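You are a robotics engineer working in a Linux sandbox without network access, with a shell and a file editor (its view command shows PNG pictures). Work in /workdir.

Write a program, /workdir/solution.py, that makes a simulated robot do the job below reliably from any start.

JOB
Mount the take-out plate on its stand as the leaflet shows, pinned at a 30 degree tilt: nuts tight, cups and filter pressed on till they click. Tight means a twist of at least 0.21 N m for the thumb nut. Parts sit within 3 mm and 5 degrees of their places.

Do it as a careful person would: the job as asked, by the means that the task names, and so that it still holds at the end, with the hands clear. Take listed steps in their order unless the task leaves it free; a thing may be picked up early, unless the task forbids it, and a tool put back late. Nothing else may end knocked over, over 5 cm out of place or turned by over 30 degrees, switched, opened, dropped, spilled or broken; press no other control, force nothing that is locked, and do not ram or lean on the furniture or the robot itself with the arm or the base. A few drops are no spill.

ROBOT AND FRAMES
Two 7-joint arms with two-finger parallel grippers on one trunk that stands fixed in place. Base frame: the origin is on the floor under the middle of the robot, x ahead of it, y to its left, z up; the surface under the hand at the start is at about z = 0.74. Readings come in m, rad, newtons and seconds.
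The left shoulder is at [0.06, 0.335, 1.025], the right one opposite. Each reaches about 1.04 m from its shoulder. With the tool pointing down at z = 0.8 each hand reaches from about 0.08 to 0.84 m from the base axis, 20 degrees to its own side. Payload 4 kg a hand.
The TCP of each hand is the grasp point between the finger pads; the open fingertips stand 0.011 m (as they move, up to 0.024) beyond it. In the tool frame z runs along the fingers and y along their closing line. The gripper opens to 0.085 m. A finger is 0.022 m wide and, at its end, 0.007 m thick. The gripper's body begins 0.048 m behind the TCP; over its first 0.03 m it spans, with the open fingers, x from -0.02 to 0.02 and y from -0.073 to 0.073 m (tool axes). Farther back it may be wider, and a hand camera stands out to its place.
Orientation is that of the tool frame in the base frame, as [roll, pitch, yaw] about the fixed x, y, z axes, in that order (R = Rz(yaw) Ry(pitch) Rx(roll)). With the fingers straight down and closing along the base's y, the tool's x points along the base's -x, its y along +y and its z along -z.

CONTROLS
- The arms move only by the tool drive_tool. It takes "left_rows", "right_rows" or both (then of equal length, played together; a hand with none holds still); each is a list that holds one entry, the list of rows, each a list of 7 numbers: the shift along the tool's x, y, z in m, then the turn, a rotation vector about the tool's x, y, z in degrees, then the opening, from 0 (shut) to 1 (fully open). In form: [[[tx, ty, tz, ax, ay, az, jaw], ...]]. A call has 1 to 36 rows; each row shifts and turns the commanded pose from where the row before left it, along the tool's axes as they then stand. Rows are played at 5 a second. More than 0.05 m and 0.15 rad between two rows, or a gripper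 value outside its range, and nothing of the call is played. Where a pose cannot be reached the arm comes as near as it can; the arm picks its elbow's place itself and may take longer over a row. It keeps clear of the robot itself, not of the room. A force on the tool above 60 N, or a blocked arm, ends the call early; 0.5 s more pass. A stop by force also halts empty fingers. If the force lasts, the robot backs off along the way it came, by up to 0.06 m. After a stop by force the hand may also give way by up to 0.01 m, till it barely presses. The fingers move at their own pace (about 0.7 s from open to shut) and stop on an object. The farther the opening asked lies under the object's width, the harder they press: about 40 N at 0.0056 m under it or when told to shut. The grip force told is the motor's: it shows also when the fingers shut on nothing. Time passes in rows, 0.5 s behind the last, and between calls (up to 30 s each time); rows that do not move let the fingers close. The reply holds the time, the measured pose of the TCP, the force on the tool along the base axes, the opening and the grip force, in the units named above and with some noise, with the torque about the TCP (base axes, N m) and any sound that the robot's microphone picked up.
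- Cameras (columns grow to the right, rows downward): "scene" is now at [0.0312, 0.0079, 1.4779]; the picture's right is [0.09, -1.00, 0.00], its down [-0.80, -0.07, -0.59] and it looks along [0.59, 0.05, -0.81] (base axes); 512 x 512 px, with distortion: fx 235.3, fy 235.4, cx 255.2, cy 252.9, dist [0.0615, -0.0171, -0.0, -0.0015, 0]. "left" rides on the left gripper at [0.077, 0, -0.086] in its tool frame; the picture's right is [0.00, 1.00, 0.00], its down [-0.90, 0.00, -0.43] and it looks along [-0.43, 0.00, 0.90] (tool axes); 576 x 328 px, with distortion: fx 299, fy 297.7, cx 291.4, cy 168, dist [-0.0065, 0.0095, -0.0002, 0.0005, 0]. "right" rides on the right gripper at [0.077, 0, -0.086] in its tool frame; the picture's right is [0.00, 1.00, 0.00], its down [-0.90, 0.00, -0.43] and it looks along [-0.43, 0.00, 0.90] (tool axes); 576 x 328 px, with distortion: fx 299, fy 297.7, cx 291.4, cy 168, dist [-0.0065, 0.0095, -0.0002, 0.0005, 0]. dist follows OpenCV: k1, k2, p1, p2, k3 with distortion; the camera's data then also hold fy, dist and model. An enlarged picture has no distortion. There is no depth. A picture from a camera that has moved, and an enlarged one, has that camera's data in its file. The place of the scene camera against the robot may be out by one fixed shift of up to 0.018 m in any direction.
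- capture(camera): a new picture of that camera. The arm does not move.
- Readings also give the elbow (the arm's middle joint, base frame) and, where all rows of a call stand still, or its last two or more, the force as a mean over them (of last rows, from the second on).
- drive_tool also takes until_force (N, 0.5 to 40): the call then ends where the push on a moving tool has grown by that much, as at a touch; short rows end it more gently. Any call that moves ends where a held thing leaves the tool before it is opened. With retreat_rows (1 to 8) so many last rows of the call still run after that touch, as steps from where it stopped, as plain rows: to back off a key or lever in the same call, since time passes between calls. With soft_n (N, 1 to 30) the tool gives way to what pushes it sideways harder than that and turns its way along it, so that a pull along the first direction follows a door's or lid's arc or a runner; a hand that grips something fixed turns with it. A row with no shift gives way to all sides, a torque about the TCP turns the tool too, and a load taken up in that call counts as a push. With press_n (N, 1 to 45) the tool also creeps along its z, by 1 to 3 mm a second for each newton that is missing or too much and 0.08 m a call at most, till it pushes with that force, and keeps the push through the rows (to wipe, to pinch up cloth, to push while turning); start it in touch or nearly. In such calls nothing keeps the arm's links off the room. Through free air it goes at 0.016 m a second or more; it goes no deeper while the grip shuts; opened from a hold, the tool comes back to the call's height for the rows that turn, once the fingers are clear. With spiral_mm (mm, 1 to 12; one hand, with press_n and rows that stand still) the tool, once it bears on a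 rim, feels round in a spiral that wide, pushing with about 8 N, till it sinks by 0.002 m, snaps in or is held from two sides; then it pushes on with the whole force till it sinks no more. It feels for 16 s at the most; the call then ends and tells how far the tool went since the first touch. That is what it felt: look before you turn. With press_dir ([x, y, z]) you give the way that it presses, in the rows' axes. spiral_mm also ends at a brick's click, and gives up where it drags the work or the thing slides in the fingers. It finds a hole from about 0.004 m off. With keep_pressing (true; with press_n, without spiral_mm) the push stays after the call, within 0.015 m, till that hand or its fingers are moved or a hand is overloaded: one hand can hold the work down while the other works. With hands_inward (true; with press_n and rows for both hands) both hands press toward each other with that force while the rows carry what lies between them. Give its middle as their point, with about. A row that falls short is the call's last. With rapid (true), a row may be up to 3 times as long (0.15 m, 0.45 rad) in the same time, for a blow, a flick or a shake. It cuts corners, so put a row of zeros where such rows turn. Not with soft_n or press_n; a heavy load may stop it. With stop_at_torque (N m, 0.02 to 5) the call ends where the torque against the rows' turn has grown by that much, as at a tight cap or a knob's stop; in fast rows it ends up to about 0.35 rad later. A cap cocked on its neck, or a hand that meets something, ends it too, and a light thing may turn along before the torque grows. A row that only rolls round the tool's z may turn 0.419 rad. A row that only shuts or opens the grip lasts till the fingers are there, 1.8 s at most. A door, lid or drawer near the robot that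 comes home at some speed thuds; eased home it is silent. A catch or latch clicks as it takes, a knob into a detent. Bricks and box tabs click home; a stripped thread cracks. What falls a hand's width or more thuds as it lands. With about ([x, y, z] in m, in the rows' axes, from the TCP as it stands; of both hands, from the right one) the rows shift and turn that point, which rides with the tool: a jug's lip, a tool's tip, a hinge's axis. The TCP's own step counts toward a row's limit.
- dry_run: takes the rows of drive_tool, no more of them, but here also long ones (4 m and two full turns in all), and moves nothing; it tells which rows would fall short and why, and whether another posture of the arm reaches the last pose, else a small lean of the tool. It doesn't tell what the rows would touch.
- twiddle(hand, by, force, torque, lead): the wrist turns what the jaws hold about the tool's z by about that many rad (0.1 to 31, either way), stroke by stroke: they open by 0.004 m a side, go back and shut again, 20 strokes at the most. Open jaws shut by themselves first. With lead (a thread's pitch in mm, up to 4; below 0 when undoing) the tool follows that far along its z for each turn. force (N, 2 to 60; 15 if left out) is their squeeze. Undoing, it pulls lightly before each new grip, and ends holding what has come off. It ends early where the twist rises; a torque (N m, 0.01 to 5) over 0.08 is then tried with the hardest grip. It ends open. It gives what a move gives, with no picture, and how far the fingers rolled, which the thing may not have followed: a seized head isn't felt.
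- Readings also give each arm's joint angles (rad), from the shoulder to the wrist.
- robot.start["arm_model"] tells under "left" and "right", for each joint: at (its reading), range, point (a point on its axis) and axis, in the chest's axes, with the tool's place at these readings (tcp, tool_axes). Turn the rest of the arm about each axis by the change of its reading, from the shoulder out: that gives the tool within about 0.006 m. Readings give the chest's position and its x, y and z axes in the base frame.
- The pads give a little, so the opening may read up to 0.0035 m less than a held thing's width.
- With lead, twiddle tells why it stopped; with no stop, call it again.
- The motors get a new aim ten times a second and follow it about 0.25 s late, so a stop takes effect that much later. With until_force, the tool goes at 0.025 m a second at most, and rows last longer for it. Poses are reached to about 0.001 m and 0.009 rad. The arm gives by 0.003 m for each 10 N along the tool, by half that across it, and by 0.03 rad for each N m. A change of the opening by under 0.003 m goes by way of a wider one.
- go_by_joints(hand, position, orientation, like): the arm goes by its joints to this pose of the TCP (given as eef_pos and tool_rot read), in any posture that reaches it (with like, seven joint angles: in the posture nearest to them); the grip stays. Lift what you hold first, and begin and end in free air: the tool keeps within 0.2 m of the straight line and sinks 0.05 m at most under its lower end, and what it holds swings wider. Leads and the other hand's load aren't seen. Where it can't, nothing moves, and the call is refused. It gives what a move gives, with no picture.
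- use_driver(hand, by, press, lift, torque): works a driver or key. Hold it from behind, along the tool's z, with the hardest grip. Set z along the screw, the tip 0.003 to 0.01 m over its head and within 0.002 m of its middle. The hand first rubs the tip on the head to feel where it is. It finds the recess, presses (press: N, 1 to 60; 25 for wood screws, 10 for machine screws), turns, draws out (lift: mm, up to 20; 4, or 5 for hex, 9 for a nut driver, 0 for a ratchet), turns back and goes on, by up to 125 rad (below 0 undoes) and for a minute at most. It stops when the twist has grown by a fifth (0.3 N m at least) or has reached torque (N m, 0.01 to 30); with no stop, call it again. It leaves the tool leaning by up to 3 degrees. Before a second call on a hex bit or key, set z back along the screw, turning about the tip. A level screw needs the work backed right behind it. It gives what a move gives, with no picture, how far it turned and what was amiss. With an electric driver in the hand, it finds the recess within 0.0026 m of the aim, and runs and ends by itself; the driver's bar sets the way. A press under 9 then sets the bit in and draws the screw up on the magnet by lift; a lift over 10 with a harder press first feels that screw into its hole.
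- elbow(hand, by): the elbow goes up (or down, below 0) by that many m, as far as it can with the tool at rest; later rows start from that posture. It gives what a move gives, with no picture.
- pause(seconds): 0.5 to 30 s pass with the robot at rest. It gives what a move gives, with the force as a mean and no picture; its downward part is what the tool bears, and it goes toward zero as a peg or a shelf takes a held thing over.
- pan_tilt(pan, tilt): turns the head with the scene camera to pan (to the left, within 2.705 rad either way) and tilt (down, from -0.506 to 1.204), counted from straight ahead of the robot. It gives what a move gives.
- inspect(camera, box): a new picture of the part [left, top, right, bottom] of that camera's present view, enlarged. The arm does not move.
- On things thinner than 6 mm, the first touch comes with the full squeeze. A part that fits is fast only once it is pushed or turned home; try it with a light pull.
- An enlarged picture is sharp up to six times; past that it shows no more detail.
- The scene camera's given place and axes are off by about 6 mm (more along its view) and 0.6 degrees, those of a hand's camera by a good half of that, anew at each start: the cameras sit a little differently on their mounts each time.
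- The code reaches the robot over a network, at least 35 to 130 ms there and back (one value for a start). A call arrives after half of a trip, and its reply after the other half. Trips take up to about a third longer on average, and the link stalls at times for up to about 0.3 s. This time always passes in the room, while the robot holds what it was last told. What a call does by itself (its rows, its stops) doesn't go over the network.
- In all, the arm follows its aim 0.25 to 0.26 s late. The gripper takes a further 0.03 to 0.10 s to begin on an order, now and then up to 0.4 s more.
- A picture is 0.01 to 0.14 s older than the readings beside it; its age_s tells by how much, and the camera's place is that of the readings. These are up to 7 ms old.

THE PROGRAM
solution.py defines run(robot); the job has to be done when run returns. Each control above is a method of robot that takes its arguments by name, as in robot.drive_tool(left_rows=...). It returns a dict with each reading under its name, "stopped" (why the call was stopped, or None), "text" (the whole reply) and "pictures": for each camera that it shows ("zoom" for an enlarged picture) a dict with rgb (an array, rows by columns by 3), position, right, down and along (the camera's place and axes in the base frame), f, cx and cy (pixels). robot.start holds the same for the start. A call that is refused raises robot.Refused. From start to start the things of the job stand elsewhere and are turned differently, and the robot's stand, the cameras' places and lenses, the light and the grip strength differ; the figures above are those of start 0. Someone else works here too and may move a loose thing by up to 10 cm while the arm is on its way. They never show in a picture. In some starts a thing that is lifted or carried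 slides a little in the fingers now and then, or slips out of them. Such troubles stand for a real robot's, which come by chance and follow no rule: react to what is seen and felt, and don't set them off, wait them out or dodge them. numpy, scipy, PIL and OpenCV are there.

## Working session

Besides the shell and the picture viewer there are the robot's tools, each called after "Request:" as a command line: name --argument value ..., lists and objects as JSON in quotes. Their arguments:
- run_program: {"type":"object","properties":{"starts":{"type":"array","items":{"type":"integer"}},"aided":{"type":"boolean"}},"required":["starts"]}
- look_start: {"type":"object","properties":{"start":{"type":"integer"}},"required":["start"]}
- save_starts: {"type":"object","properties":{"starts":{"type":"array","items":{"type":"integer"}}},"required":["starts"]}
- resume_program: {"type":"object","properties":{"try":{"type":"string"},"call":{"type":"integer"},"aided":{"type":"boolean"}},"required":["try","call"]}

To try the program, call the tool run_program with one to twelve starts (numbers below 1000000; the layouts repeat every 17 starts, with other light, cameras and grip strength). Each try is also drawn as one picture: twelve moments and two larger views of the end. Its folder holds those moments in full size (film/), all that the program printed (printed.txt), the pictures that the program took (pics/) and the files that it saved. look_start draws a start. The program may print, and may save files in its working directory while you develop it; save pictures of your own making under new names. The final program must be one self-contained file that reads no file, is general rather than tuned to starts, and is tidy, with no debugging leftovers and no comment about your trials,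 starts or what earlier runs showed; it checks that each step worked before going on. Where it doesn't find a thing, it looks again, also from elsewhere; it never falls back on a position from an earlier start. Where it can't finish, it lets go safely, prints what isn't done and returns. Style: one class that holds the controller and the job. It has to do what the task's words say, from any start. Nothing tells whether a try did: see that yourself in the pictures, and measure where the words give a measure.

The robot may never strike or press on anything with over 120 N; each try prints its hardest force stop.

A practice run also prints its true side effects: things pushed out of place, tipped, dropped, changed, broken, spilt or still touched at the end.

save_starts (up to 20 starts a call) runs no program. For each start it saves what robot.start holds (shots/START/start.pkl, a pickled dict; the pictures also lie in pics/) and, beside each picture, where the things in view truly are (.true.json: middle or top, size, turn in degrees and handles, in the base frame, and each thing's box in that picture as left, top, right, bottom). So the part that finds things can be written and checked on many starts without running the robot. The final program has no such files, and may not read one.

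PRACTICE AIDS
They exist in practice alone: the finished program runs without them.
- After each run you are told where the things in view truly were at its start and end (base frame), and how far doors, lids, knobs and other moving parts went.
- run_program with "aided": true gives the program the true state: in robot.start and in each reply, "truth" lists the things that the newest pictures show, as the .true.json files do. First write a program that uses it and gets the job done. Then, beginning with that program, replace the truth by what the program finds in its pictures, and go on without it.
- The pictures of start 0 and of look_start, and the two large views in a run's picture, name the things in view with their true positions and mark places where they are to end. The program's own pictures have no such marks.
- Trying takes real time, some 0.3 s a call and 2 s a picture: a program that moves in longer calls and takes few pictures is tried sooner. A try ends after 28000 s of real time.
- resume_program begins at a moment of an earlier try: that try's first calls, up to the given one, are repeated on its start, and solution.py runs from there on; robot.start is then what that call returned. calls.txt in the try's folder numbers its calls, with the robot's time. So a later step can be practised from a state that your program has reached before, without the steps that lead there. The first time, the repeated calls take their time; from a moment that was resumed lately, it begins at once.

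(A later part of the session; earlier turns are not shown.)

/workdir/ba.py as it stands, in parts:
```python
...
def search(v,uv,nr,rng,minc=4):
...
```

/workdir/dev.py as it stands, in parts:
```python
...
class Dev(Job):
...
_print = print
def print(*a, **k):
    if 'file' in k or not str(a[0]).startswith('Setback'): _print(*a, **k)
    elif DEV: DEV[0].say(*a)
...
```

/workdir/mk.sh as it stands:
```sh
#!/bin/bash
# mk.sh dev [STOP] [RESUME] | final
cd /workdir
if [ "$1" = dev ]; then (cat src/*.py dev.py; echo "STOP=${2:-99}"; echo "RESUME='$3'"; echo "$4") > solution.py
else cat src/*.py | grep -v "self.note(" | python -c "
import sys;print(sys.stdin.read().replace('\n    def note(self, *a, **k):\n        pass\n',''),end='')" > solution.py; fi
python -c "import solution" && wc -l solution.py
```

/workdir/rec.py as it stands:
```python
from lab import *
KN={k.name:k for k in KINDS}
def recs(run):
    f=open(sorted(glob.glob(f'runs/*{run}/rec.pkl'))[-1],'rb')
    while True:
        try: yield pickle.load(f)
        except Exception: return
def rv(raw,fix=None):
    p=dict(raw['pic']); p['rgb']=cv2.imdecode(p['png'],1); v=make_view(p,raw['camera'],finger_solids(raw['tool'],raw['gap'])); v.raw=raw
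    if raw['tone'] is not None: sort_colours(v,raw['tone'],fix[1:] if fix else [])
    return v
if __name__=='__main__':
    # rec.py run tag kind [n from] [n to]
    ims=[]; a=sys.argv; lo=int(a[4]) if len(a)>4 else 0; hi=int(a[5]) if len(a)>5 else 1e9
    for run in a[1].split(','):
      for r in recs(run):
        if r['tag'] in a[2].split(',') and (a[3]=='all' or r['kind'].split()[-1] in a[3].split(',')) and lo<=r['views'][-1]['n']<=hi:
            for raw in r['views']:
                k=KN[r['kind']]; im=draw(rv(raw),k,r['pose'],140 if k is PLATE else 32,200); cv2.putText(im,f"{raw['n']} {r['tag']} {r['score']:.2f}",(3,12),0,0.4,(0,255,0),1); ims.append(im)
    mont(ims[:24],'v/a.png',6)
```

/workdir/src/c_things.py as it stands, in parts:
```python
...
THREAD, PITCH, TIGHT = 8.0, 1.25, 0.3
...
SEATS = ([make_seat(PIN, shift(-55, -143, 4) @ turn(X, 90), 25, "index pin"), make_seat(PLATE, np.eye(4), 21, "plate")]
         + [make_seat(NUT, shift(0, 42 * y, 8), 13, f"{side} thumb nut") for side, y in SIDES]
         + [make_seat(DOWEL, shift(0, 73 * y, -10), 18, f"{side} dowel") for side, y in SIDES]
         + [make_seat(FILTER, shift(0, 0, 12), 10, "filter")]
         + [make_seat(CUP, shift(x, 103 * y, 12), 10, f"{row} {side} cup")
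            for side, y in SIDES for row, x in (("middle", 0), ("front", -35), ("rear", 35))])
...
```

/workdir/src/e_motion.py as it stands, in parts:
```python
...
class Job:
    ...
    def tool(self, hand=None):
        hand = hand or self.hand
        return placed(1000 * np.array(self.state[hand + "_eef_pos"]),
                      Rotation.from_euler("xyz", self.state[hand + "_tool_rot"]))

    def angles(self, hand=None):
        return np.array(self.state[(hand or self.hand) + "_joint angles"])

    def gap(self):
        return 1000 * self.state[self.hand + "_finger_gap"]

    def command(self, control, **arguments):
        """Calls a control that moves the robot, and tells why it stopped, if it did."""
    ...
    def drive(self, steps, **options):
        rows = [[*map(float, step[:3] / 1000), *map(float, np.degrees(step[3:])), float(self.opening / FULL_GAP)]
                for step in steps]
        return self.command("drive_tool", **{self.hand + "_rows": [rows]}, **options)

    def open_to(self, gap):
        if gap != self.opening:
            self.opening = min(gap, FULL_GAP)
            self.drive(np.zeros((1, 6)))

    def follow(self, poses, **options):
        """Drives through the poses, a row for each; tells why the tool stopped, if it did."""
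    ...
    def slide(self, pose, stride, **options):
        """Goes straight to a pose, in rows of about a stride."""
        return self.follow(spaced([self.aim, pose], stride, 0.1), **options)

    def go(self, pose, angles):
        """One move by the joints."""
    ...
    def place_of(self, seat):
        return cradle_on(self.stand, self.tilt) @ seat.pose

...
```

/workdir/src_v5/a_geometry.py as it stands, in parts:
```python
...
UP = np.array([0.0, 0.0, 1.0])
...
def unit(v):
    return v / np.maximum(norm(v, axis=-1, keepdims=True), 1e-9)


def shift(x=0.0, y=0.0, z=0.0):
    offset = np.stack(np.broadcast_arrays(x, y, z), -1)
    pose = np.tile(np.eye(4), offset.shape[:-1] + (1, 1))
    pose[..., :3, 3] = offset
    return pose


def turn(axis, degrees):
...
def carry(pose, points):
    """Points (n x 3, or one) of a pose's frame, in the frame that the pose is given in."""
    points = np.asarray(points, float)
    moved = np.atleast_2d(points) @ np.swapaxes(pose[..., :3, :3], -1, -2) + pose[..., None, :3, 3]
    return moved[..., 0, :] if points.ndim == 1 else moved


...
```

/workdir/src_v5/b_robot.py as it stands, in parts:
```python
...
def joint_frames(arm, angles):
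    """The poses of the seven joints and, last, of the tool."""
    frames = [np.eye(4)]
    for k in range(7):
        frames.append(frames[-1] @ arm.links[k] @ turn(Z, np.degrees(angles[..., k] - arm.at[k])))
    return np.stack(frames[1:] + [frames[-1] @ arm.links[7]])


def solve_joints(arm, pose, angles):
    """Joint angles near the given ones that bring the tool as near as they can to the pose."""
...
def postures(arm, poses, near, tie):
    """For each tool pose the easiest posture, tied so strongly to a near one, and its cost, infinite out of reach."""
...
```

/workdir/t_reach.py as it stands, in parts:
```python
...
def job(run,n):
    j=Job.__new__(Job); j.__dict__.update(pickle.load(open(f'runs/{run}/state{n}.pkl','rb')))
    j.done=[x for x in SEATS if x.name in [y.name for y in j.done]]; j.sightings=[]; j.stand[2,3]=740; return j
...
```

```bash
cd /workdir && python - <<'E'
import glob,re
import numpy as np
from collections import defaultdict
D=defaultdict(list)
for f in sorted(glob.glob('/workdir/runs/02*/log.txt')+glob.glob('/workdir/runs/01[789]*/log.txt')):
    last=None; s=int(re.search(r'start(\d+)',f)[1]); cur=[]
    for l in open(f):
        m=re.search(r' \. (\w+) (\w) \[([^\]]*)\]',l)
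        if not m: continue
        p=np.array(m[3].split(),float)
        if m[1]=='twidd':
            r=float(re.search(r"rolled: ([-\d.]+)",l)[1]); n=int(re.search(r"strokes: (\d+)",l)[1])
            cur.append((r,n,np.linalg.norm(p-last)))
            if 'stopped' in l:
                D[s%17].append(f"{m[2]}{sum(c[0] for c in cur):.0f}/{sum(c[1] for c in cur)}/{max(c[2] for c in cur):.0f}"+('' if 'torque asked' in l else '!')); cur=[]
        last=p
for k in sorted(D): print(k,*D[k])
E
sed -n 160,170p runs/028_start121/calls.txt | cut -c1-200; python rec.py 028_start121 tilt all
```

```text
0 r38/19/2 r38/16/3 r38/16/3 r38/17/3 r38/17/3 r38/17/3
1 r38/17/3 r38/17/3 r38/17/2 r38/17/3
2 r38/18/4 r38/16/4 r49/36/2 r60/34/3 r38/19/2 r37/20/25!
3 r37/17/3 r38/17/2 r38/18/3 r37/16/3 r38/17/4 r38/19/3 r38/18/2 r37/16/3
4 r38/17/1 r38/17/3 r38/17/2 r38/20/3
5 l37/17/3 l38/18/3 l38/18/2 l38/19/3
6 r38/17/3 r38/18/3 r38/17/3 r38/16/3 r38/18/3 r38/17/3
7 r38/18/2 r38/17/3 r56/43/4 r38/18/3 r44/25/3 r39/19/3
8 l38/19/4 r38/18/3 r38/18/3 r38/18/2 l38/16/4
9 r38/17/3 r39/17/2 r38/17/2 r38/16/4
10 r38/18/3 r94/41/5! r38/17/2 r42/28/3 r38/17/3 r39/20/3 r38/17/4 r37/17/3 r38/18/4
11 r38/17/2 r38/17/3 r38/17/3 r38/16/3
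12 r38/18/3 r46/20/3 r38/17/3 r40/20/4 r38/17/3 r38/17/2
13 r38/16/2 r38/19/2 r40/20/3 r38/19/4 r46/27/3 r65/44/2
14 l38/16/2 l38/17/2 l38/16/2 l38/18/3 l38/18/3 l38/17/3
15 l38/17/3 r38/17/3 l38/17/3 r38/17/2
16 r38/16/2 r38/17/2 r41/23/3 r40/20/3 r39/18/3 r40/22/4
160 554.4 s drive_tool
161 626.9 s twiddle
162 627.7 s drive_tool
163 693.1 s twiddle
164 693.9 s drive_tool
165 731.0 s twiddle
166 732.8 s drive_tool
167 732.9 s capture
168 734.3 s drive_tool
169 735.3 s drive_tool
170 736.8 s go_by_jointsTraceback (most recent call last):
  File "/workdir/rec.py", line 19, in <module>
    k=KN[r['kind']]; im=draw(rv(raw),k,r['pose'],140 if k is PLATE else 32,200); cv2.putText(im,f"{raw['n']} {r['tag']} {r['score']:.2f}",(3,12),0,0.4,(0,255,0),1); ims.append(im)
      ~~^^^^^^^^^^^
KeyError: 'none'
```

```bash
cd /workdir && cat > t_q6.py <<'E'
from t_reach import *
import t_reach, re
np.set_printoptions(precision=2)
for run in sorted(glob.glob('runs/02[78]_start*'),key=lambda f:int(re.search(r'start(\d+)',f)[1])%17):
    run=run[5:]; s=int(run.split('start')[1])
    for n in (9,10):
        try: j=job(run,n)
        except FileNotFoundError: continue
        arm=j.arms[j.hand]; q=j.angles(); T=j.tool()@shift(z=58); q=solve_joints(arm,T,q)
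        F=joint_frames(arm,q); sh,el,wr=F[[1,3,5]][:,:3,3]; w=wr-sh; side=unit(np.cross(w,UP)); up=np.cross(side,unit(w))
        sw=np.degrees(np.arctan2((el-sh)@side,(el-sh)@up)); out=[]
        for x in (-45,-30,-15,0,15,30,45):
            t_reach.SWIVELS=np.radians([x]); out.append(abs(postures(arm,T[None],q,0.2)[0][0,5]))
        L=open(f'runs/{run}/log.txt').read().split(f'STEP {n-1} ')[1].split('STEP')[0]
        print(s%17,s,j.hand[0],'strokes',sum(map(int,re.findall(r'strokes: (\d+)',L))),q[[2,4,5]],f'swivel {sw:.0f}',np.array(out))
E
python t_q6.py; cat t_tilt.py | head -30
```

```text
0 119 r strokes 17 [ 0.72 -0.31  0.51] swivel -29 [0.62 0.51 0.5  0.59 0.75 0.94 1.14]
0 119 r strokes 17 [ 0.78 -0.51  0.39] swivel -29 [0.55 0.39 0.35 0.46 0.65 0.86 1.08]
0 102 r strokes 16 [ 0.73 -0.32  0.52] swivel -30 [0.62 0.52 0.51 0.6  0.76 0.94 1.14]
0 102 r strokes 17 [ 0.77 -0.52  0.38] swivel -29 [0.54 0.38 0.34 0.45 0.64 0.86 1.08]
1 120 r strokes 17 [ 0.65 -0.1   0.44] swivel -24 [0.57 0.45 0.45 0.57 0.75 0.95 1.17]
1 120 r strokes 17 [0.57 0.05 0.28] swivel -18 [0.51 0.33 0.29 0.43 0.64 0.87 1.11]
2 121 r strokes 19 [ 0.8  -0.43  0.14] swivel -22 [0.46 0.22 0.15 0.36 0.61 0.86 1.12]
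2 121 r strokes 20 [-0.01  0.23  1.  ] swivel 4 [1.04 1.01 1.   1.   1.02 1.06 1.1 ]
2 104 r strokes 36 [ 0.86 -0.62  0.18] swivel -24 [0.47 0.24 0.16 0.36 0.61 0.86 1.11]
2 104 r strokes 34 [ 0.81 -1.79  0.1 ] swivel -19 [0.53 0.27 0.02 0.26 0.52 0.78 1.04]
3 122 r strokes 18 [0.44 0.33 0.46] swivel -15 [0.56 0.45 0.46 0.59 0.77 0.99 1.21]
3 122 r strokes 16 [ 1.04 -0.83  0.37] swivel -36 [0.48 0.3  0.28 0.44 0.67 0.91 1.15]
3 105 r strokes 17 [0.51 0.27 0.43] swivel -17 [0.54 0.43 0.44 0.58 0.77 0.99 1.21]
3 105 r strokes 19 [ 0.89 -0.52  0.29] swivel -29 [0.47 0.29 0.27 0.44 0.67 0.91 1.16]
4 106 r strokes 17 [0.35 0.39 0.58] swivel -12 [0.63 0.55 0.57 0.68 0.85 1.04 1.25]
4 106 r strokes 20 [ 0.69 -0.01  0.36] swivel -23 [0.51 0.38 0.39 0.53 0.74 0.96 1.2 ]
5 107 l strokes 18 [0.19 1.26 0.26] swivel 4 [1.11 0.85 0.6  0.34 0.11 0.21 0.46]
5 107 l strokes 19 [-0.13  1.15  0.49] swivel -4 [1.16 0.91 0.67 0.44 0.25 0.26 0.45]
6 125 r strokes 18 [ 0.88 -0.39  0.45] swivel -33 [0.55 0.44 0.45 0.58 0.77 0.99 1.21]
6 125 r strokes 17 [ 0.83 -0.42  0.26] swivel -26 [0.47 0.28 0.26 0.43 0.65 0.9  1.14]
7 109 r strokes 25 [0.36 0.2  0.71] swivel -15 [0.76 0.7  0.71 0.78 0.9  1.05 1.21]
7 109 r strokes 19 [0.27 0.36 0.58] swivel -10 [0.65 0.56 0.56 0.65 0.8  0.98 1.17]
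7 109 r strokes 43 [0.02 0.57 0.79] swivel 0 [0.78 0.72 0.72 0.79 0.91 1.05 1.21]
7 109 r strokes 18 [ 0.61 -0.15  0.55] swivel -25 [0.66 0.56 0.55 0.63 0.78 0.96 1.15]
8 127 r strokes 18 [0.12 0.83 0.58] swivel -3 [0.51 0.42 0.47 0.63 0.84 1.06 1.3 ]
8 127 l strokes 16 [-0.46  1.16  0.84] swivel -16 [1.31 1.07 0.84 0.63 0.47 0.42 0.51]
9 111 r strokes 17 [ 0.69 -0.22  0.72] swivel -31 [0.78 0.72 0.72 0.79 0.91 1.05 1.22]
9 111 r strokes 16 [ 0.72 -0.28  0.56] swivel -30 [0.65 0.56 0.55 0.64 0.79 0.97 1.16]
10 129 r strokes 17 [ 0.86 -0.52  0.55] swivel -36 [0.62 0.51 0.5  0.59 0.75 0.93 1.14]
10 129 r strokes 18 [ 0.74 -0.5   0.36] swivel -27 [0.54 0.38 0.33 0.44 0.63 0.84 1.07]
11 113 r strokes 17 [0.4  0.19 0.5 ] swivel -15 [0.62 0.51 0.5  0.6  0.75 0.94 1.14]
11 113 r strokes 16 [ 0.69 -0.41  0.35] swivel -25 [0.55 0.38 0.33 0.43 0.62 0.84 1.06]
12 114 r strokes 17 [ 0.65 -0.09  0.56] swivel -26 [0.65 0.57 0.58 0.68 0.83 1.02 1.21]
12 114 r strokes 20 [0.55 0.1  0.37] swivel -19 [0.53 0.39 0.39 0.52 0.71 0.92 1.15]
12 114 r strokes 17 [ 0.98 -0.58  0.64] swivel -42 [0.66 0.57 0.58 0.67 0.83 1.01 1.21]
12 114 r strokes 17 [ 0.78 -0.35  0.41] swivel -29 [0.54 0.41 0.4  0.53 0.71 0.93 1.15]
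13 115 r strokes 27 [ 1.25 -1.11  0.5 ] swivel -47 [0.46 0.28 0.27 0.44 0.67 0.92 1.16]
13 115 r strokes 44 [ 1.02 -1.17  0.22] swivel -29 [0.47 0.22 0.11 0.33 0.58 0.84 1.1 ]
14 133 l strokes 18 [-0.09  1.2   0.44] swivel -3 [1.14 0.89 0.64 0.4  0.2  0.24 0.45]
14 133 l strokes 17 [-0.25  1.07  0.62] swivel -9 [1.19 0.96 0.73 0.52 0.37 0.36 0.5 ]
15 117 l strokes 17 [-0.32  1.08  0.59] swivel -12 [1.08 0.85 0.64 0.45 0.34 0.38 0.55]
15 117 r strokes 17 [0.44 0.14 0.34] swivel -15 [0.55 0.38 0.34 0.45 0.64 0.85 1.07]
16 118 r strokes 23 [0.06 0.62 0.57] swivel -1 [0.62 0.52 0.5  0.59 0.75 0.94 1.14]
16 118 r strokes 20 [ 0.51 -0.02  0.34] swivel -18 [0.55 0.39 0.34 0.45 0.64 0.85 1.07]
16 135 r strokes 18 [ 0.93 -0.63  0.58] swivel -40 [0.62 0.51 0.5  0.6  0.75 0.94 1.14]
16 135 r strokes 22 [-0.01  0.78  0.45] swivel 1 [0.56 0.39 0.34 0.45 0.63 0.84 1.07]
from rec import *
ims=[]
for run in sys.argv[1].split(','):
    for r in recs(run):
        if r['tag']=='tilt':
            vs=[rv(x) for x in r['views']]; S=r['stand']
            outline=partial(seen_from, shift(z=-4), cradle_outline)
            sh=[fit(vs,outline,S@PIVOT@turn(Y,-g),[0.01]*6,(1,),stand_solids(S,g)[:-1])[1] for g in range(24,37,1)]
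            print(run,np.round(r['tilt'],1),np.round(spot_tilt(vs,S),2),np.array(sh))
            if abs(r['tilt']-30)>2:
              for v in vs:
                im=bgr(v); e=in_sight(v,seen_from(cradle_on(S,30),cradle_outline,v.camera[:3,3]),stand_solids(S,30)[:-1])
                for p in project(v,e[:,:3]): cv2.circle(im,tuple(np.int32(np.round(p))),0,(0,255,255))
                ims.append(im)
mont(ims[:8],'v/a.png',2)
```

```bash
cd /workdir && cat > x3.py <<'E'
def _sw(s):
    arm=s.arms[s.hand]; F=joint_frames(arm,s.angles()); sh,el,wr=F[[1,3,5]][:,:3,3]; w=wr-sh; side=unit(np.cross(w,UP)); up=np.cross(side,unit(w))
    return round(np.degrees(np.arctan2((el-sh)@side,(el-sh)@up)))
def run(robot):
    global SWIVELS
    d = Dev(robot); d.state=robot.start; d.aim=d.tool(); d.opening=0; np.set_printoptions(precision=2)
    place=d.place_of(SEATS[3])
    def show(t): _print(t,round(d.state['time']),_sw(d),d.angles(),carry(inv(place),d.tool()[:3,3]),re.findall(r'rolled: \S+|strokes: \d+|stopped.*',d.state['text']))
    show('start')
    SWIVELS=np.radians([40]); q=postures(d.arms['right'],d.aim[None],d.angles(),1)[0][0]; d.go(d.aim,q); show('go')
    d.slide(d.aim@shift(z=35),5,until_force=5); show('s'); d.slide(d.aim@shift(z=25),2,until_force=5); show('s')
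    for a in (2,2,2,5,7,7,7,7,7):
        st=d.command("twiddle", hand='right', by=a, force=20, torque=TIGHT, lead=PITCH); show('tw')
        if st: break
E
./mk.sh dev 99 /workdir/runs/028_start121/state9.pkl "$(cat x3.py)"
```

```text
1771 solution.py
```

Request:
resume_program --try "028_start121" --call 156

```text
start 121: the program ran to its end; ended at 735 s after 11 calls; force stops 0; side effects: none; picture: runs/029_start121/film.png
truly, at the start (base frame, m): take-out plate middle [0.607, -0.17, 0.763], turned -134.0 degrees; locating dowel middle [0.128, -0.828, 0.757], turned 57.0 degrees; locating dowel middle [0.29, -0.888, 0.757], turned -179.0 degrees; index pin middle [0.319, -0.603, 0.75], turned 145.0 degrees; bellows cup middle [0.783, -0.13, 0.753], turned 14.0 degrees; bellows cup middle [0.797, -0.285, 0.763], turned 154.0 degrees; bellows cup middle [0.699, -0.428, 0.753], turned 52.0 degrees; bellows cup middle [0.664, -0.454, 0.753], turned -15.0 degrees; bellows cup middle [0.726, -0.393, 0.763], turned 36.0 degrees; thumb nut middle [0.385, -0.743, 0.748], turned 145.0 degrees; thumb nut middle [0.205, -0.821, 0.748], turned -90.0 degrees; vacuum filter middle [0.149, -0.603, 0.754], turned -122.0 degrees; plate rest middle [0.607, -0.17, 0.746], turned -134.0 degrees; dowel holder middle [0.29, -0.785, 0.752], turned -135.0 degrees
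truly, at the end (base frame, m): take-out plate middle [0.492, -0.493, 0.841], turned -135.0 degrees; locating dowel middle [0.128, -0.828, 0.757], turned 57.0 degrees; bellows cup middle [0.783, -0.13, 0.753], turned 14.0 degrees; bellows cup middle [0.797, -0.285, 0.763], turned 154.0 degrees; bellows cup middle [0.699, -0.428, 0.753], turned 52.0 degrees; bellows cup middle [0.823, -0.499, 0.753], turned 87.0 degrees; bellows cup middle [0.664, -0.454, 0.753], turned -15.0 degrees; bellows cup middle [0.726, -0.393, 0.763], turned 36.0 degrees; thumb nut middle [0.52, -0.461, 0.846], turned -128.0 degrees; thumb nut middle [0.461, -0.52, 0.846], turned 55.0 degrees; tilt cradle middle [0.497, -0.495, 0.833], turned to 30.0 degrees (shut 0.0, open 60.0); leaflet middle [0.672, -0.72, 0.873], turned -145.0 degrees; cup board middle [0.76, -0.308, 0.749], turned -135.0 degrees; plate rest middle [0.607, -0.169, 0.746], turned -134.0 degrees
truly, parts that move: tilt cradle turns from 0 (shut) to 60 (open) degrees: -0 at the start, -0 to 30.2 on the way, 30 at the end
start 525 7 [-0.56  0.23 -0.42  2.3   1.16  0.42  2.01] [-0.69 -0.8  87.04] []
go 529 39 [-1.18  0.6  -1.37  2.29  1.44  0.96  1.76] [-0.94 -0.38 87.18] []
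s 531 41 [-1.11  0.69 -1.26  2.29  1.58  0.96  1.68] [-1.38 -0.81 51.76] []
s 534 42 [-1.09  0.72 -1.22  2.29  1.63  0.97  1.66] [-0.23 -0.22 37.35] ["stopped in row 10 (right hand): the force on the tool changed by as much as was asked; the commanded pose now lies on the row's line, as far along as the tool got"]
tw 542 23 [-0.87  0.51 -0.83  2.29  1.58  0.65 -0.35] [ 0.11  0.91 36.81] ['rolled: 2.007', 'strokes: 2']
tw 550 12 [-0.64  0.41 -0.5   2.3   1.58  0.46 -2.36] [ 0.42 -0.   36.63] ['rolled: 2.007', 'strokes: 2']
tw 571 9 [-0.53  0.39 -0.35  2.3   1.56  0.39 -2.25] [-0.5   0.14 35.89] ['rolled: 2.007', 'strokes: 2']
tw 601 4 [-0.38  0.37 -0.15  2.31  1.54  0.31 -0.94] [ 0.12 -0.22 35.42] ['rolled: 4.992', 'strokes: 3']
tw 634 1 [-0.28  0.37 -0.04  2.31  1.57  0.27 -1.69] [-0.02 -0.   34.46] ['rolled: 6.999', 'strokes: 4']
tw 666 0 [-0.23  0.37  0.04  2.31  1.54  0.24 -2.39] [-0.15  0.42 33.96] ['rolled: 6.999', 'strokes: 3']
tw 704 -15 [ 0.25  0.41  0.65  2.33 -1.04  0.01 -0.52] [ 0.15  0.35 33.21] ['rolled: 6.999', 'strokes: 4']
tw 735 -12 [ 0.18  0.41  0.56  2.33 -1.59 -0.03 -1.59] [ 0.34  0.15 31.13] ['rolled: 5.411', 'strokes: 4', 'stopped: the twist at the wrist rose to the torque asked for']
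```

```bash
cd /workdir && for r in 027_start109 028_start109; do awk '/STEP 8/,/STEP 9/' runs/$r/log.txt | grep -A30 " hold " | sed -e 's/  */ /g' -e 's/\[ /[/g' | cut -c1-170; done; grep -l "does not run down" runs/*/log.txt
```

```text
#120 243s hold thumb nut S [-129.8 -339.7 68.2] tilt 0.0 score 0.77 moved [-0. 0. 0. -0. 0. -0.] err [0.1 -0.1 -0.3] truetilt 0 priorerr [0.1 -0.1 -0.3] 
#121 245s . drive l [462.5 -242.6 798.8] F [-0.2 -0.9 -0.4] gap 27.8 {'until_force': 4} 
#122 251s . drive l [464.1 -242.4 768.9] F [-0.2 1.3 0.2] gap 27.8 {'until_force': 4} ['stopped in row 24 (left hand): the force on the tool changed by as much as was ask
#123 252s . drive l [465. -242.4 768.7] F [-0.1 -0.2 -0.5] gap 34.1 
#124 253s . drive l [461.8 -242.5 829.9] F [-0.1 0.2 0.1] gap 34.1 
#125 256s . go_by l [456.3 -239.4 855.6] F [0.3 -0.1 -0.2] gap 34.1 
#126 258s . drive l [456.1 -239.5 855.4] F [0.3 -0.5 -0.8] gap 84.7 
#129 265s . go_by l [492. -233.9 857.7] F [0.2 -0.8 -0.3] gap 84.7 
#131 265s examine thumb nut S [-129.4 -339.8 8.5] tilt 0.1 score 1.02 err [0.2 -0.3 0.5] truetilt 0 
#131 265s plan right final [2.3 2.4] lean 0 part in tool [0. 0. 30.9]
#132 270s . go_by l [625.8 405.3 1042.6] F [0.6 -0.1 0.4] gap 84.7 
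#133 274s . go_by l [189.4 670.2 1139.6] F [-1. 0.7 -0.5] gap 84.7 
#134 275s . drive r [190.1 -669.7 1139.5] F [0.1 -0.2 0.1] gap 37.9 
#135 279s . go_by r [470.4 -238.6 830.2] F [-0.6 0. 0.1] gap 37.9 
#136 279s again thumb nut S [-129. -339.3 8.5] tilt 0.1 score 1.11 moved [0.4 -0.6 0. -0. 0. -0. ] err [0.7 0.2 0.5] truetilt 0 priorerr [0.2 -0.3 0.5] 
#137 281s . drive r [470.7 -237.8 801.5] F [-0.8 -0.2 0.4] gap 37.9 
#138 283s . drive r [471.1 -237.6 771.4] F [-0.2 -0.2 0.3] gap 37.9 {'until_force': 6} 
#139 284s . drive r [471.1 -237.6 771.6] F [-0.4 0.5 -0.3] gap 27.2 
#140 286s . drive r [470.6 -236.5 831.1] F [0.6 0.2 -1.2] gap 27.2 
#141 292s . drive r [554.8 144.3 914.7] F [-0.4 -0.7 -1.4] gap 27.2 
#142 292s hold thumb nut S [-32.9 43.4 155.2] tilt 30.0 score 0.61 moved [0. 0. 0. 0. 0. 0.] err [0.3 0.2 -0.1] truetilt 30 priorerr [0.3 0.2 -0.1] 
#143 295s . drive r [567.8 142.8 886.7] F [0. -0.3 -1.2] gap 27.2 {'until_force': 5} 
#144 298s . drive r [577.6 142.9 872. ] F [0.2 0.1 0.2] gap 27.2 {'until_force': 5} ['stopped in row 12 (right hand): the force on the tool changed by as much as was aske
#144 298s in [-0.1 -0. -7.7 -0.1 0.1 0. ] 
#145 330s . twidd r [579.2 142.5 871.2] F [-0.6 0.5 -1. ] gap 41.3 ['fingers rolled: 6.999', 'strokes: 4']
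#146 331s . drive r [579.2 142.5 871.2] F [0.2 0.7 -0.4] gap 41.3 
#147 391s . twidd r [580.3 142.4 869.8] F [-0.2 -0.2 0.3] gap 41.3 ['fingers rolled: 13.614', 'strokes: 5']
#148 392s . drive r [580.1 142.5 869.8] F [-0.3 0. -0.3] gap 41.3 
#149 464s . twidd r [581.6 142.2 866.4] F [0.5 0.2 -0.4] gap 41.3 ['fingers rolled: 15.882', 'strokes: 6']
#150 464s . drive r [581.5 142.5 866.6] F [0.3 0.5 0.6] gap 41.3 
#151 527s . twidd r [581.7 141.5 867. ] F [0.9 0.3 0.2] gap 41.3 ['fingers rolled: 5.323', 'strokes: 8']
#152 527s . drive r [581.7 141.5 867.1] F [-0.5 1.1 -0.8] gap 41.3 
#153 598s . twidd r [582. 141.6 867.2] F [0.1 0. 0.9] gap 41.3 ['fingers rolled: 6.685', 'strokes: 9']
#154 599s . drive r [581.9 142.9 867.3] F [0.5 -0.4 -0.4] gap 41.3 
#155 672s . twidd r [581.2 142. 866.6] F [0.3 -0.7 -0.6] gap 41.3 ['fingers rolled: 7.243', 'strokes: 9']
#156 672s . drive r [581.2 142. 866.6] F [0.2 0.8 -0.2] gap 41.3 
#157 684s . twidd r [581.5 142.3 866.6] F [0.6 0.3 0.4] gap 41.3 ['fingers rolled: 0.017', 'strokes: 2', 'stopped: the twist at the wrist rose to the torque asked for']
#158 686s . drive r [553.4 143.1 914.5] F [-0.4 0.6 -0.7] gap 41.3 
#159 686s seated thumb nut S [-7. 41.5 105.5] tilt 29.4 score 0.61 moved [-0.9 -0.5 0.1 0.3 0.6 0. ] err [-1. -0.2 -0.5] truetilt 30 priorerr [-0.2 0.3 -0.2] (np.float64(
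#159 686s STEP 9 mount ['right thumb nut'] real 647 cpu 20
#123 249s hold thumb nut S [-130.3 -370.3 68.8] tilt 0.1 score 0.61 moved [0. -0. 0. -0. 0. -0.] err [-0. 0.1 0.2] truetilt 0 priorerr [-0. 0.1 0.2] 
#124 251s . drive r [474.4 -272.8 797. ] F [0.3 0.6 -0.5] gap 27.0 {'until_force': 4} 
#125 257s . drive r [475.3 -273.4 767.5] F [0.2 -0.2 0.8] gap 27.0 {'until_force': 4} ['stopped in row 23 (right hand): the force on the tool changed by as much as was as
#126 258s . drive r [475.1 -272.7 767.5] F [-0.4 0.1 -0.1] gap 33.5 
#127 259s . drive r [472.8 -273.3 828. ] F [-0.2 0.5 0.7] gap 33.5 
#128 261s . go_by r [481.9 -276.6 855. ] F [0.9 0.2 -0.4] gap 33.5 
#129 262s . drive r [481.8 -276.6 854.7] F [-0.2 -0.1 -0.4] gap 85.1 
#132 271s . go_by r [465.6 -259.7 858.5] F [0.7 -0.3 -0.2] gap 85.1 
#134 271s examine thumb nut S [-129.7 -370.9 8.5] tilt 0.0 score 0.99 err [0.4 0.4 0.5] truetilt 0 
#134 271s plan right final [1.7 inf] lean 0 part in tool [0. 0. 30.9]
#135 274s . drive r [465.6 -259.7 858.5] F [-0.3 -0.8 0.4] gap 38.3 
#136 275s . go_by r [470.8 -270.5 830.9] F [0.6 -0.2 0.5] gap 38.3 
#137 275s again thumb nut S [-130.1 -371.1 8.5] tilt 0.0 score 1.01 moved [0. -0.4 -0. 0. 0. 0. ] err [0.1 0.2 0.5] truetilt 0 priorerr [0.4 0.4 0.5] 
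#138 276s . drive r [469.9 -269.7 800.6] F [-0.3 -0.2 0.3] gap 38.3 
#139 278s . drive r [470.3 -270. 771. ] F [0.2 0.5 0.9] gap 38.3 {'until_force': 6} 
#140 279s . drive r [470.4 -270. 770.9] F [0.7 -0.6 0. ] gap 26.9 
#141 281s . drive r [470.5 -268.7 831.1] F [0.6 0.3 -0.4] gap 26.9 
#142 288s . drive r [554. 144. 912.8] F [0. 1.6 -0.5] gap 26.9 
#143 288s hold thumb nut S [-34.4 44. 153.7] tilt 30.1 score 0.47 moved [0. 0. -0. 0. -0. 0.] err [0.3 -0.6 -0.7] truetilt 30 priorerr [0.3 -0.6 -0.7] 
#144 290s . drive r [567.8 142.4 885. ] F [-0.1 0.2 -1. ] gap 26.9 {'until_force': 5} 
#145 293s . drive r [577.8 141.9 871.5] F [0. -1.2 1. ] gap 26.9 {'until_force': 5} ['stopped in row 12 (right hand): the force on the tool changed by as much as was aske
#145 293s in [0.6 0.2 -7.9 0.1 -0.1 0. ] 
#146 317s . twidd r [579.6 142.2 871.1] F [-0.8 -0.1 0.7] gap 41.8 ['fingers rolled: 6.999', 'strokes: 3']
#147 317s . drive r [579.7 142.2 871.1] F [0. -0.2 -0.5] gap 41.8 
#148 379s . twidd r [580.6 142.8 867.8] F [-0.6 0.3 0.7] gap 41.8 ['fingers rolled: 14.835', 'strokes: 6']
#149 380s . drive r [580.4 141.8 867.6] F [0.5 0.6 -0.4] gap 41.8 
#150 451s . twidd r [581.5 142.3 866.6] F [0.3 0.6 -0.4] gap 41.8 ['fingers rolled: 15.533', 'strokes: 6']
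#151 451s . drive r [582.3 141.9 866.7] F [0.5 -0.9 -0.4] gap 41.8 
#152 527s . twidd r [582.5 142.6 867. ] F [0.5 -0.7 -0.6] gap 41.8 ['fingers rolled: 6.754', 'strokes: 8']
#153 528s . drive r [581.5 142.8 866.7] F [0.2 -0.4 0.2] gap 41.8 
#154 539s . twidd r [580.9 142.1 867.2] F [-0.6 -0.5 0.6] gap 41.8 ['fingers rolled: 0.035', 'strokes: 2', 'stopped: the twist at the wrist rose to the torque asked for']
#155 541s . drive r [552.1 140.4 917.1] F [0.6 0.2 -0.1] gap 41.8 
#156 541s seated thumb nut S [-5.9 42.3 104.9] tilt 31.4 score 0.70 moved [0. 0.3 -0.9 0.2 -1.4 0. ] err [0.2 0.6 -1.1] truetilt 30 priorerr [-0.2 0.3 -0.2] (np.float64(0
#156 541s STEP 9 mount ['right thumb nut'] real 405 cpu 22
runs/017_start10/log.txt
```

```bash
cd /workdir; grep -l "stop_at_torque" *.py; for r in 027_start104 027_start115 017_start10 027_start118; do echo $r; grep "twidd" runs/$r/log.txt | sed -e "s/.*gap \([0-9.]*\) \['fingers rolled: \([-0-9.]*\)', 'strokes: \([0-9]*\)'\(.\{0,8\}\).*/\2\/\3\4/" | tr '\n' ' '; echo; done
```

```text
027_start104
#109 266s   . twidd r [ 510.1 -450.5  870.5] F [-0.1  0.8 -0.3] gap 42.1  ['fingers rolled: 6.999', 'strokes: 4'] #111 330s   . twidd r [ 510.7 -451.5  869.2] F [ 0.2 -0.5  0.2] gap 41.6  ['fingers rolled: 14.486', 'strokes: 6'] #113 390s   . twidd r [ 511.8 -452.5  867. ] F [-0.2  0.5  0.3] gap 41.6  ['fingers rolled: 12.741', 'strokes: 5'] #115 460s   . twidd r [ 511.  -451.4  866.6] F [-0.2 -0.2 -0.6] gap 41.6  ['fingers rolled: 6.336', 'strokes: 8'] #117 531s   . twidd r [ 511.8 -451.8  866.8] F [ 0.7 -0.7  0.1] gap 41.6  ['fingers rolled: 5.55', 'strokes: 9'] #119 570s   . twidd r [ 511.  -452.2  868.2] F [ 0.  -0.9  1.4] gap 42.2  ['fingers rolled: 3.368', 'strokes: 4', 'stopped: the twist at the wrist rose to the torque asked for']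 #141 634s   . twidd r [ 450.8 -510.3  870.2] F [-0.2  0.6  0.3] gap 42.0  ['fingers rolled: 6.999', 'strokes: 3'] #143 706s   . twidd r [ 452.1 -511.3  867.5] F [-0.3 -0.5 -0.4] gap 42.0  ['fingers rolled: 16.232', 'strokes: 6'] #145 790s   . twidd r [ 452.7 -512.4  865.1] F [0.4 1.  0.5] gap 42.6  ['fingers rolled: 15.865', 'strokes: 7'] #147 871s   . twidd r [ 452.6 -513.3  864.2] F [0.1 0.1 0. ] gap 41.7  ['fingers rolled: 11.414', 'strokes: 8'] #149 936s   . twidd r [ 452.8 -512.3  864.8] F [-0.1  0.   0.2] gap 41.7  ['fingers rolled: 7.802', 'strokes: 6'] #151 964s   . twidd r [ 453.1 -512.7  864.9] F [-0.2  0.3 -0.2] gap 41.7  ['fingers rolled: 2.129', 'strokes: 4', 'stopped: the twist at the wrist rose to the torque asked for'] 
027_start115
#126 320s   . twidd r [ 545.8 -415.5  870. ] F [ 0.  -0.5  0.3] gap 42.5  ['fingers rolled: 6.999', 'strokes: 4'] #128 382s   . twidd r [ 546.5 -416.3  868.4] F [ 0.1  0.9 -0.2] gap 41.5  ['fingers rolled: 14.312', 'strokes: 6'] #130 455s   . twidd r [ 547.7 -417.7  865.2] F [-0.3  0.   0.3] gap 41.5  ['fingers rolled: 15.708', 'strokes: 6'] #132 520s   . twidd r [ 547.4 -418.1  865. ] F [-0.2  0.2  0.3] gap 41.5  ['fingers rolled: 7.505', 'strokes: 7'] #134 542s   . twidd r [ 548.  -417.6  865.3] F [ 0.2 -0.2 -0.4] gap 41.5  ['fingers rolled: 1.065', 'strokes: 4', 'stopped: the twist at the wrist rose to the torque asked for'] #156 608s   . twidd r [ 486.7 -475.7  869.9] F [-0.6 -0.5 -0.2] gap 41.9  ['fingers rolled: 6.999', 'strokes: 3'] #158 674s   . twidd r [ 487.4 -475.8  868.1] F [-0.7 -0.5  0.1] gap 42.6  ['fingers rolled: 15.708', 'strokes: 6'] #160 735s   . twidd r [ 488.  -476.7  866.6] F [ 0.5  0.1 -1. ] gap 41.5  ['fingers rolled: 12.566', 'strokes: 5'] #162 806s   . twidd r [ 487.6 -476.   866.5] F [-0.1  1.   0.1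] gap 41.8  ['fingers rolled: 12.566', 'strokes: 6'] #164 869s   . twidd r [ 487.5 -476.2  866.8] F [-0.1 -0.9 -0.5] gap 41.6  ['fingers rolled: 7.156', 'strokes: 7'] #166 939s   . twidd r [ 487.5 -476.3  866.6] F [0.8 0.1 0.1] gap 41.6  ['fingers rolled: 6.109', 'strokes: 9'] #168 996s   . twidd r [ 487.3 -475.8  867.7] F [-0.1 -0.3  0.7] gap 41.6  ['fingers rolled: 3.473', 'strokes: 8', 'stopped: the twist at the wrist rose to the torque asked for'] 
017_start10
#119 298s   . twidd r [579.8  42.  870.4] F [0.  0.3 0.9] gap 41.5  ['fingers rolled: 6.999', 'strokes: 4'] #121 358s   . twidd r [580.8  41.8 868.7] F [ 1.4 -0.8 -0.1] gap 41.5  ['fingers rolled: 13.614', 'strokes: 5'] #123 430s   . twidd r [581.5  41.9 866.3] F [-0.4 -0.4 -0.3] gap 41.5  ['fingers rolled: 15.708', 'strokes: 6'] #125 455s   . twidd r [581.9  41.4 866.6] F [ 0.1 -0.6  0. ] gap 41.4  ['fingers rolled: 1.239', 'strokes: 3', 'stopped: the twist at the wrist rose to the torque asked for'] #166 554s   . twidd r [583.7 -41.7 863. ] F [0.7 0.3 0.4] gap 42.0  ['fingers rolled: 6.999', 'strokes: 3'] #168 616s   . twidd r [582.3 -42.5 862.2] F [-0.1 -0.4 -0.7] gap 42.0  ['fingers rolled: 14.137', 'strokes: 6'] #170 688s   . twidd r [583.2 -41.9 863.3] F [-0.3 -0.6 -0.9] gap 41.5  ['fingers rolled: 15.708', 'strokes: 6'] #172 761s   . twidd r [582.5 -42.5 863.5] F [ 0.4 -0.6  0.1] gap 41.5  ['fingers rolled: 15.708', 'strokes: 6'] #174 833s   . twidd r [582.2 -42.2 863.9] F [-1.1 -0.1  0. ] gap 41.1  ['fingers rolled: 15.708', 'strokes: 6'] #176 906s   . twidd r [583.9 -42.5 864.8] F [-0.3  0.4  0.4] gap 41.1  ['fingers rolled: 15.708', 'strokes: 6'] #178 978s   . twidd r [582.8 -42.2 864.4] F [-0.1  0.   0.2] gap 41.1  ['fingers rolled: 15.708', 'strokes: 6'] #180 991s   . twidd r [580.9 -41.6 868.8] F [-0.7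 -0.2 -0.6] gap 27.2  ['fingers rolled: -5.411', 'strokes: 2', 'stopped: it has come off its thread and is still held'] #284 1252s   . twidd r [580.1 -42.5 870.8] F [-1.   0.2  0.3] gap 41.2  ['fingers rolled: 6.999', 'strokes: 3'] #286 1315s   . twidd r [580.6 -41.9 869.1] F [ 0.1  1.4 -0.4] gap 41.2  ['fingers rolled: 15.184', 'strokes: 6'] #288 1387s   . twidd r [581.4 -42.  867.3] F [ 0.9 -0.7 -1. ] gap 41.2  ['fingers rolled: 15.708', 'strokes: 6'] #290 1409s   . twidd r [581.2 -42.2 868. ] F [1.3 0.  0.1] gap 41.2  ['fingers rolled: 0.017', 'strokes: 2', 'stopped: the twist at the wrist rose to the torque asked for'] 
027_start118
#116 288s   . twidd r [579.1  42.6 871.1] F [ 1.3 -0.1  0.2] gap 42.2  ['fingers rolled: 6.999', 'strokes: 3'] #118 349s   . twidd r [580.4  42.6 869.1] F [ 0.1 -0.2 -1. ] gap 42.2  ['fingers rolled: 13.788', 'strokes: 5'] #120 422s   . twidd r [582.5  42.3 866.6] F [ 0.8 -0.4 -0.3] gap 42.6  ['fingers rolled: 15.708', 'strokes: 6'] #122 496s   . twidd r [581.7  42.1 866.5] F [ 0.  -0.9 -0.1] gap 41.5  ['fingers rolled: 4.59', 'strokes: 9', 'stopped: the twist at the wrist rose to the torque asked for'] #144 567s   . twidd r [579.8 -42.1 870.1] F [-0.7 -0.3 -0.1] gap 42.2  ['fingers rolled: 6.999', 'strokes: 4'] #146 630s   . twidd r [580.1 -41.9 868. ] F [-0.2  0.   0.6] gap 42.4  ['fingers rolled: 14.312', 'strokes: 6'] #148 702s   . twidd r [581.4 -41.9 865.7] F [-0.4 -0.1 -1. ] gap 41.6  ['fingers rolled: 15.708', 'strokes: 6'] #150 740s   . twidd r [581.6 -41.9 866.2] F [-1.1 -0.1 -1.3] gap 41.6  ['fingers rolled: 3.368', 'strokes: 4', 'stopped: the twist at the wrist rose to the torque asked for'] 
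```

```bash
cd /workdir && cat > x3.py <<'E'
def run(robot):
    d = Dev(robot); d.state=robot.start; d.hand='right'; d.aim=d.tool(); d.opening=42; np.set_printoptions(precision=2)
    place=d.place_of(SEATS[2])
    def tq(): return round(float(np.dot(d.state['right_wrist_torque'],d.tool()[:3,2])),2)
    o=[]
    for k in range(8): d.drive(np.zeros((2,6))); o.append(tq())
    _print('free',o,d.angles(),carry(inv(place),d.tool()[:3,3]))
    d.slide(d.aim@turn(Z,-40),5)
    for dz in (0,3,-3):
        local=inv(place)@d.aim
        d.slide(place @ shift(z=30.9-dz) @ turn(Z, np.degrees(np.arctan2(local[Y, X], local[X, X]))) @ turn(X, 180), 5)
        d.open_to(0); o=[]
        for k in range(12):
            d.follow([d.aim@turn(Z,1.5),d.aim@turn(Z,3)]); o.append((tq(),round(d.gap(),1)))
        _print(dz,d.state['right_gripper_force'],*o); d.open_to(42); d.slide(d.aim@turn(Z,-36),5)
    for t in (0.22,0.24,0.26,0.28,0.3,0.26,0.24):
        st=d.command("twiddle", hand='right', by=3, force=20, torque=t, lead=PITCH); _print(t,re.findall(r'rolled: \S+|strokes: \d+|stopped.*',d.state['text']))
    for t in (0.26,0.28,0.3,0.33):
        st=d.command("twiddle", hand='right', by=3, force=60, torque=t, lead=PITCH); _print(60,t,re.findall(r'rolled: \S+|strokes: \d+|stopped.*',d.state['text']))
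E
./mk.sh dev 99 /workdir/runs/028_start109/state8.pkl "$(cat x3.py)"
```

```text
1776 solution.py
```

Request:
resume_program --try "028_start109" --call 151

```text
start 109: the program ran to its end; ended at 711 s after 68 calls; force stops 0; side effects: none; picture: runs/030_start109/film.png
truly, at the start (base frame, m): take-out plate middle [0.475, 0.448, 0.763], turned -98.0 degrees; locating dowel middle [0.618, -0.146, 0.757], turned 175.0 degrees; locating dowel middle [0.806, -0.238, 0.757], turned 119.0 degrees; index pin middle [0.464, -0.097, 0.75], turned -160.0 degrees; bellows cup middle [0.634, 0.565, 0.753], turned -130.0 degrees; bellows cup middle [0.838, 0.464, 0.753], turned -60.0 degrees; bellows cup middle [0.592, 0.402, 0.763], turned 152.0 degrees; bellows cup middle [0.758, 0.44, 0.75], turned 73.0 degrees; bellows cup middle [0.629, 0.364, 0.763], turned 43.0 degrees; bellows cup middle [0.744, 0.349, 0.753], turned -56.0 degrees; thumb nut middle [0.558, -0.097, 0.748], turned 144.0 degrees; thumb nut middle [0.574, -0.241, 0.748], turned -3.0 degrees; vacuum filter middle [0.573, -0.312, 0.754], turned 4.0 degrees; plate rest middle [0.475, 0.448, 0.746], turned -98.0 degrees; cup board middle [0.638, 0.393, 0.749], turned -83.0 degrees; tilt cradle middle [0.6, 0.102, 0.833], turned to -0.0 degrees (shut 0.0, open 60.0)
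truly, at the end (base frame, m): take-out plate middle [0.596, 0.099, 0.841], turned 90.0 degrees; locating dowel middle [0.618, -0.146, 0.757], turned 175.0 degrees; locating dowel middle [0.806, -0.238, 0.757], turned 119.0 degrees; index pin middle [0.552, -0.069, 0.807], turned 8.0 degrees; bellows cup middle [0.634, 0.565, 0.753], turned -130.0 degrees; bellows cup middle [0.838, 0.464, 0.753], turned -60.0 degrees; bellows cup middle [0.592, 0.402, 0.763], turned 152.0 degrees; bellows cup middle [0.758, 0.44, 0.75], turned 73.0 degrees; bellows cup middle [0.629, 0.364, 0.763], turned 43.0 degrees; bellows cup middle [0.744, 0.349, 0.753], turned -56.0 degrees; thumb nut middle [0.594, 0.142, 0.846], turned -95.0 degrees; thumb nut middle [0.574, -0.241, 0.748], turned -3.0 degrees; vacuum filter middle [0.573, -0.312, 0.754], turned 4.0 degrees; tilt cradle middle [0.601, 0.102, 0.833], turned to 30.0 degrees (shut 0.0, open 60.0); leaflet middle [0.837, 0.051, 0.873], turned -75.0 degrees; cup board middle [0.638, 0.393, 0.749], turned -83.0 degrees
truly, parts that move: tilt cradle turns from 0 (shut) to 60 (open) degrees: -0 at the start, -0 to 30.1 on the way, 30 at the end
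free [0.02, -0.01, 0.03, -0.01, -0.02, -0.03, 0.01, 0.01] [ 1.33  1.04  0.95  1.23 -0.56  0.8  -2.84] [ 0.31 -0.52 32.31]
0 22.7 (-0.01, 27.7) (0.02, 27.7) (-0.04, 27.7) (-0.04, 27.7) (-0.03, 27.7) (-0.05, 27.7) (-0.06, 27.7) (-0.09, 27.7) (-0.03, 27.4) (-0.1, 27.4) (-0.09, 27.4) (-0.12, 27.4)
3 23.2 (-0.01, 27.5) (-0.2, 27.5) (-0.11, 27.5) (-0.24, 27.5) (-0.34, 27.5) (-0.28, 27.3) (-0.17, 27.3) (-0.24, 28.2) (-0.22, 28.2) (-0.06, 28.2) (-0.11, 28.2) (-0.01, 27.5)
-3 22.7 (-0.15, 27.9) (-0.12, 27.9) (-0.08, 27.9) (-0.01, 27.2) (-0.11, 27.2) (-0.34, 27.2) (-0.26, 27.7) (-0.2, 27.7) (-0.24, 27.8) (-0.08, 27.8) (-0.11, 27.8) (-0.12, 27.8)
0.22 ['rolled: 0.017', 'strokes: 2', 'stopped: the twist at the wrist rose to the torque asked for']
0.24 ['rolled: 0.0', 'strokes: 2', 'stopped: the twist at the wrist rose to the torque asked for']
0.26 ['rolled: 0.0', 'strokes: 2', 'stopped: the twist at the wrist rose to the torque asked for']
0.28 ['rolled: 1.187', 'strokes: 3', 'stopped: the twist at the wrist rose to the torque asked for']
0.3 ['rolled: 3.002', 'strokes: 4']
0.26 ['rolled: 0.035', 'strokes: 2', 'stopped: the twist at the wrist rose to the torque asked for']
0.24 ['rolled: 0.017', 'strokes: 2', 'stopped: the twist at the wrist rose to the torque asked for']
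60 0.26 ['rolled: 3.002', 'strokes: 4']
60 0.28 ['rolled: 0.524', 'strokes: 2', 'stopped: the twist at the wrist rose to the torque asked for']
60 0.3 ['rolled: 3.002', 'strokes: 2']
60 0.33 ['rolled: 0.035', 'strokes: 2', 'stopped: the twist at the wrist rose to the torque asked for']
```

```bash
cd /workdir && cat > x3.py <<'E'
def run(robot):
    d = Dev(robot); d.state=robot.start; d.hand='right'; d.aim=d.tool(); d.opening=42; np.set_printoptions(precision=2)
    place=d.place_of(SEATS[2])
    def tq(): return round(float(np.dot(d.state['right_wrist_torque'],d.tool()[:3,2])),2)
    def ang():
        T=d.robot.capture(camera='right')['truth']; t=[t for t in T if t['name']=='thumb nut' and t['centre'][2]>0.8]
        return {k:v for k,v in t[0].items() if k in ('yaw','turn','turned')} if t else None
    _print([t for t in d.robot.capture(camera='right')['truth'] if t['name']=='thumb nut'][:1])
    for t in (0.06,0.12,0.18,0.22,0.25,0.25,0.28,0.3):
        st=d.command("twiddle", hand='right', by=2, force=20, torque=t, lead=PITCH); _print(t,re.findall(r'rolled: \S+|strokes: \d+|stopped',d.state['text']),ang())
    d.aim=d.tool(); d.opening=42; d.open_to(0); o=[]
    for k in range(14):
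        d.follow([d.aim@turn(Z,-0.5),d.aim@turn(Z,-1)]); o.append((tq(),*ang().values()))
    _print(*o)
E
./mk.sh dev 99 /workdir/runs/028_start109/state8.pkl "$(cat x3.py)"
```

```text
1771 solution.py
```

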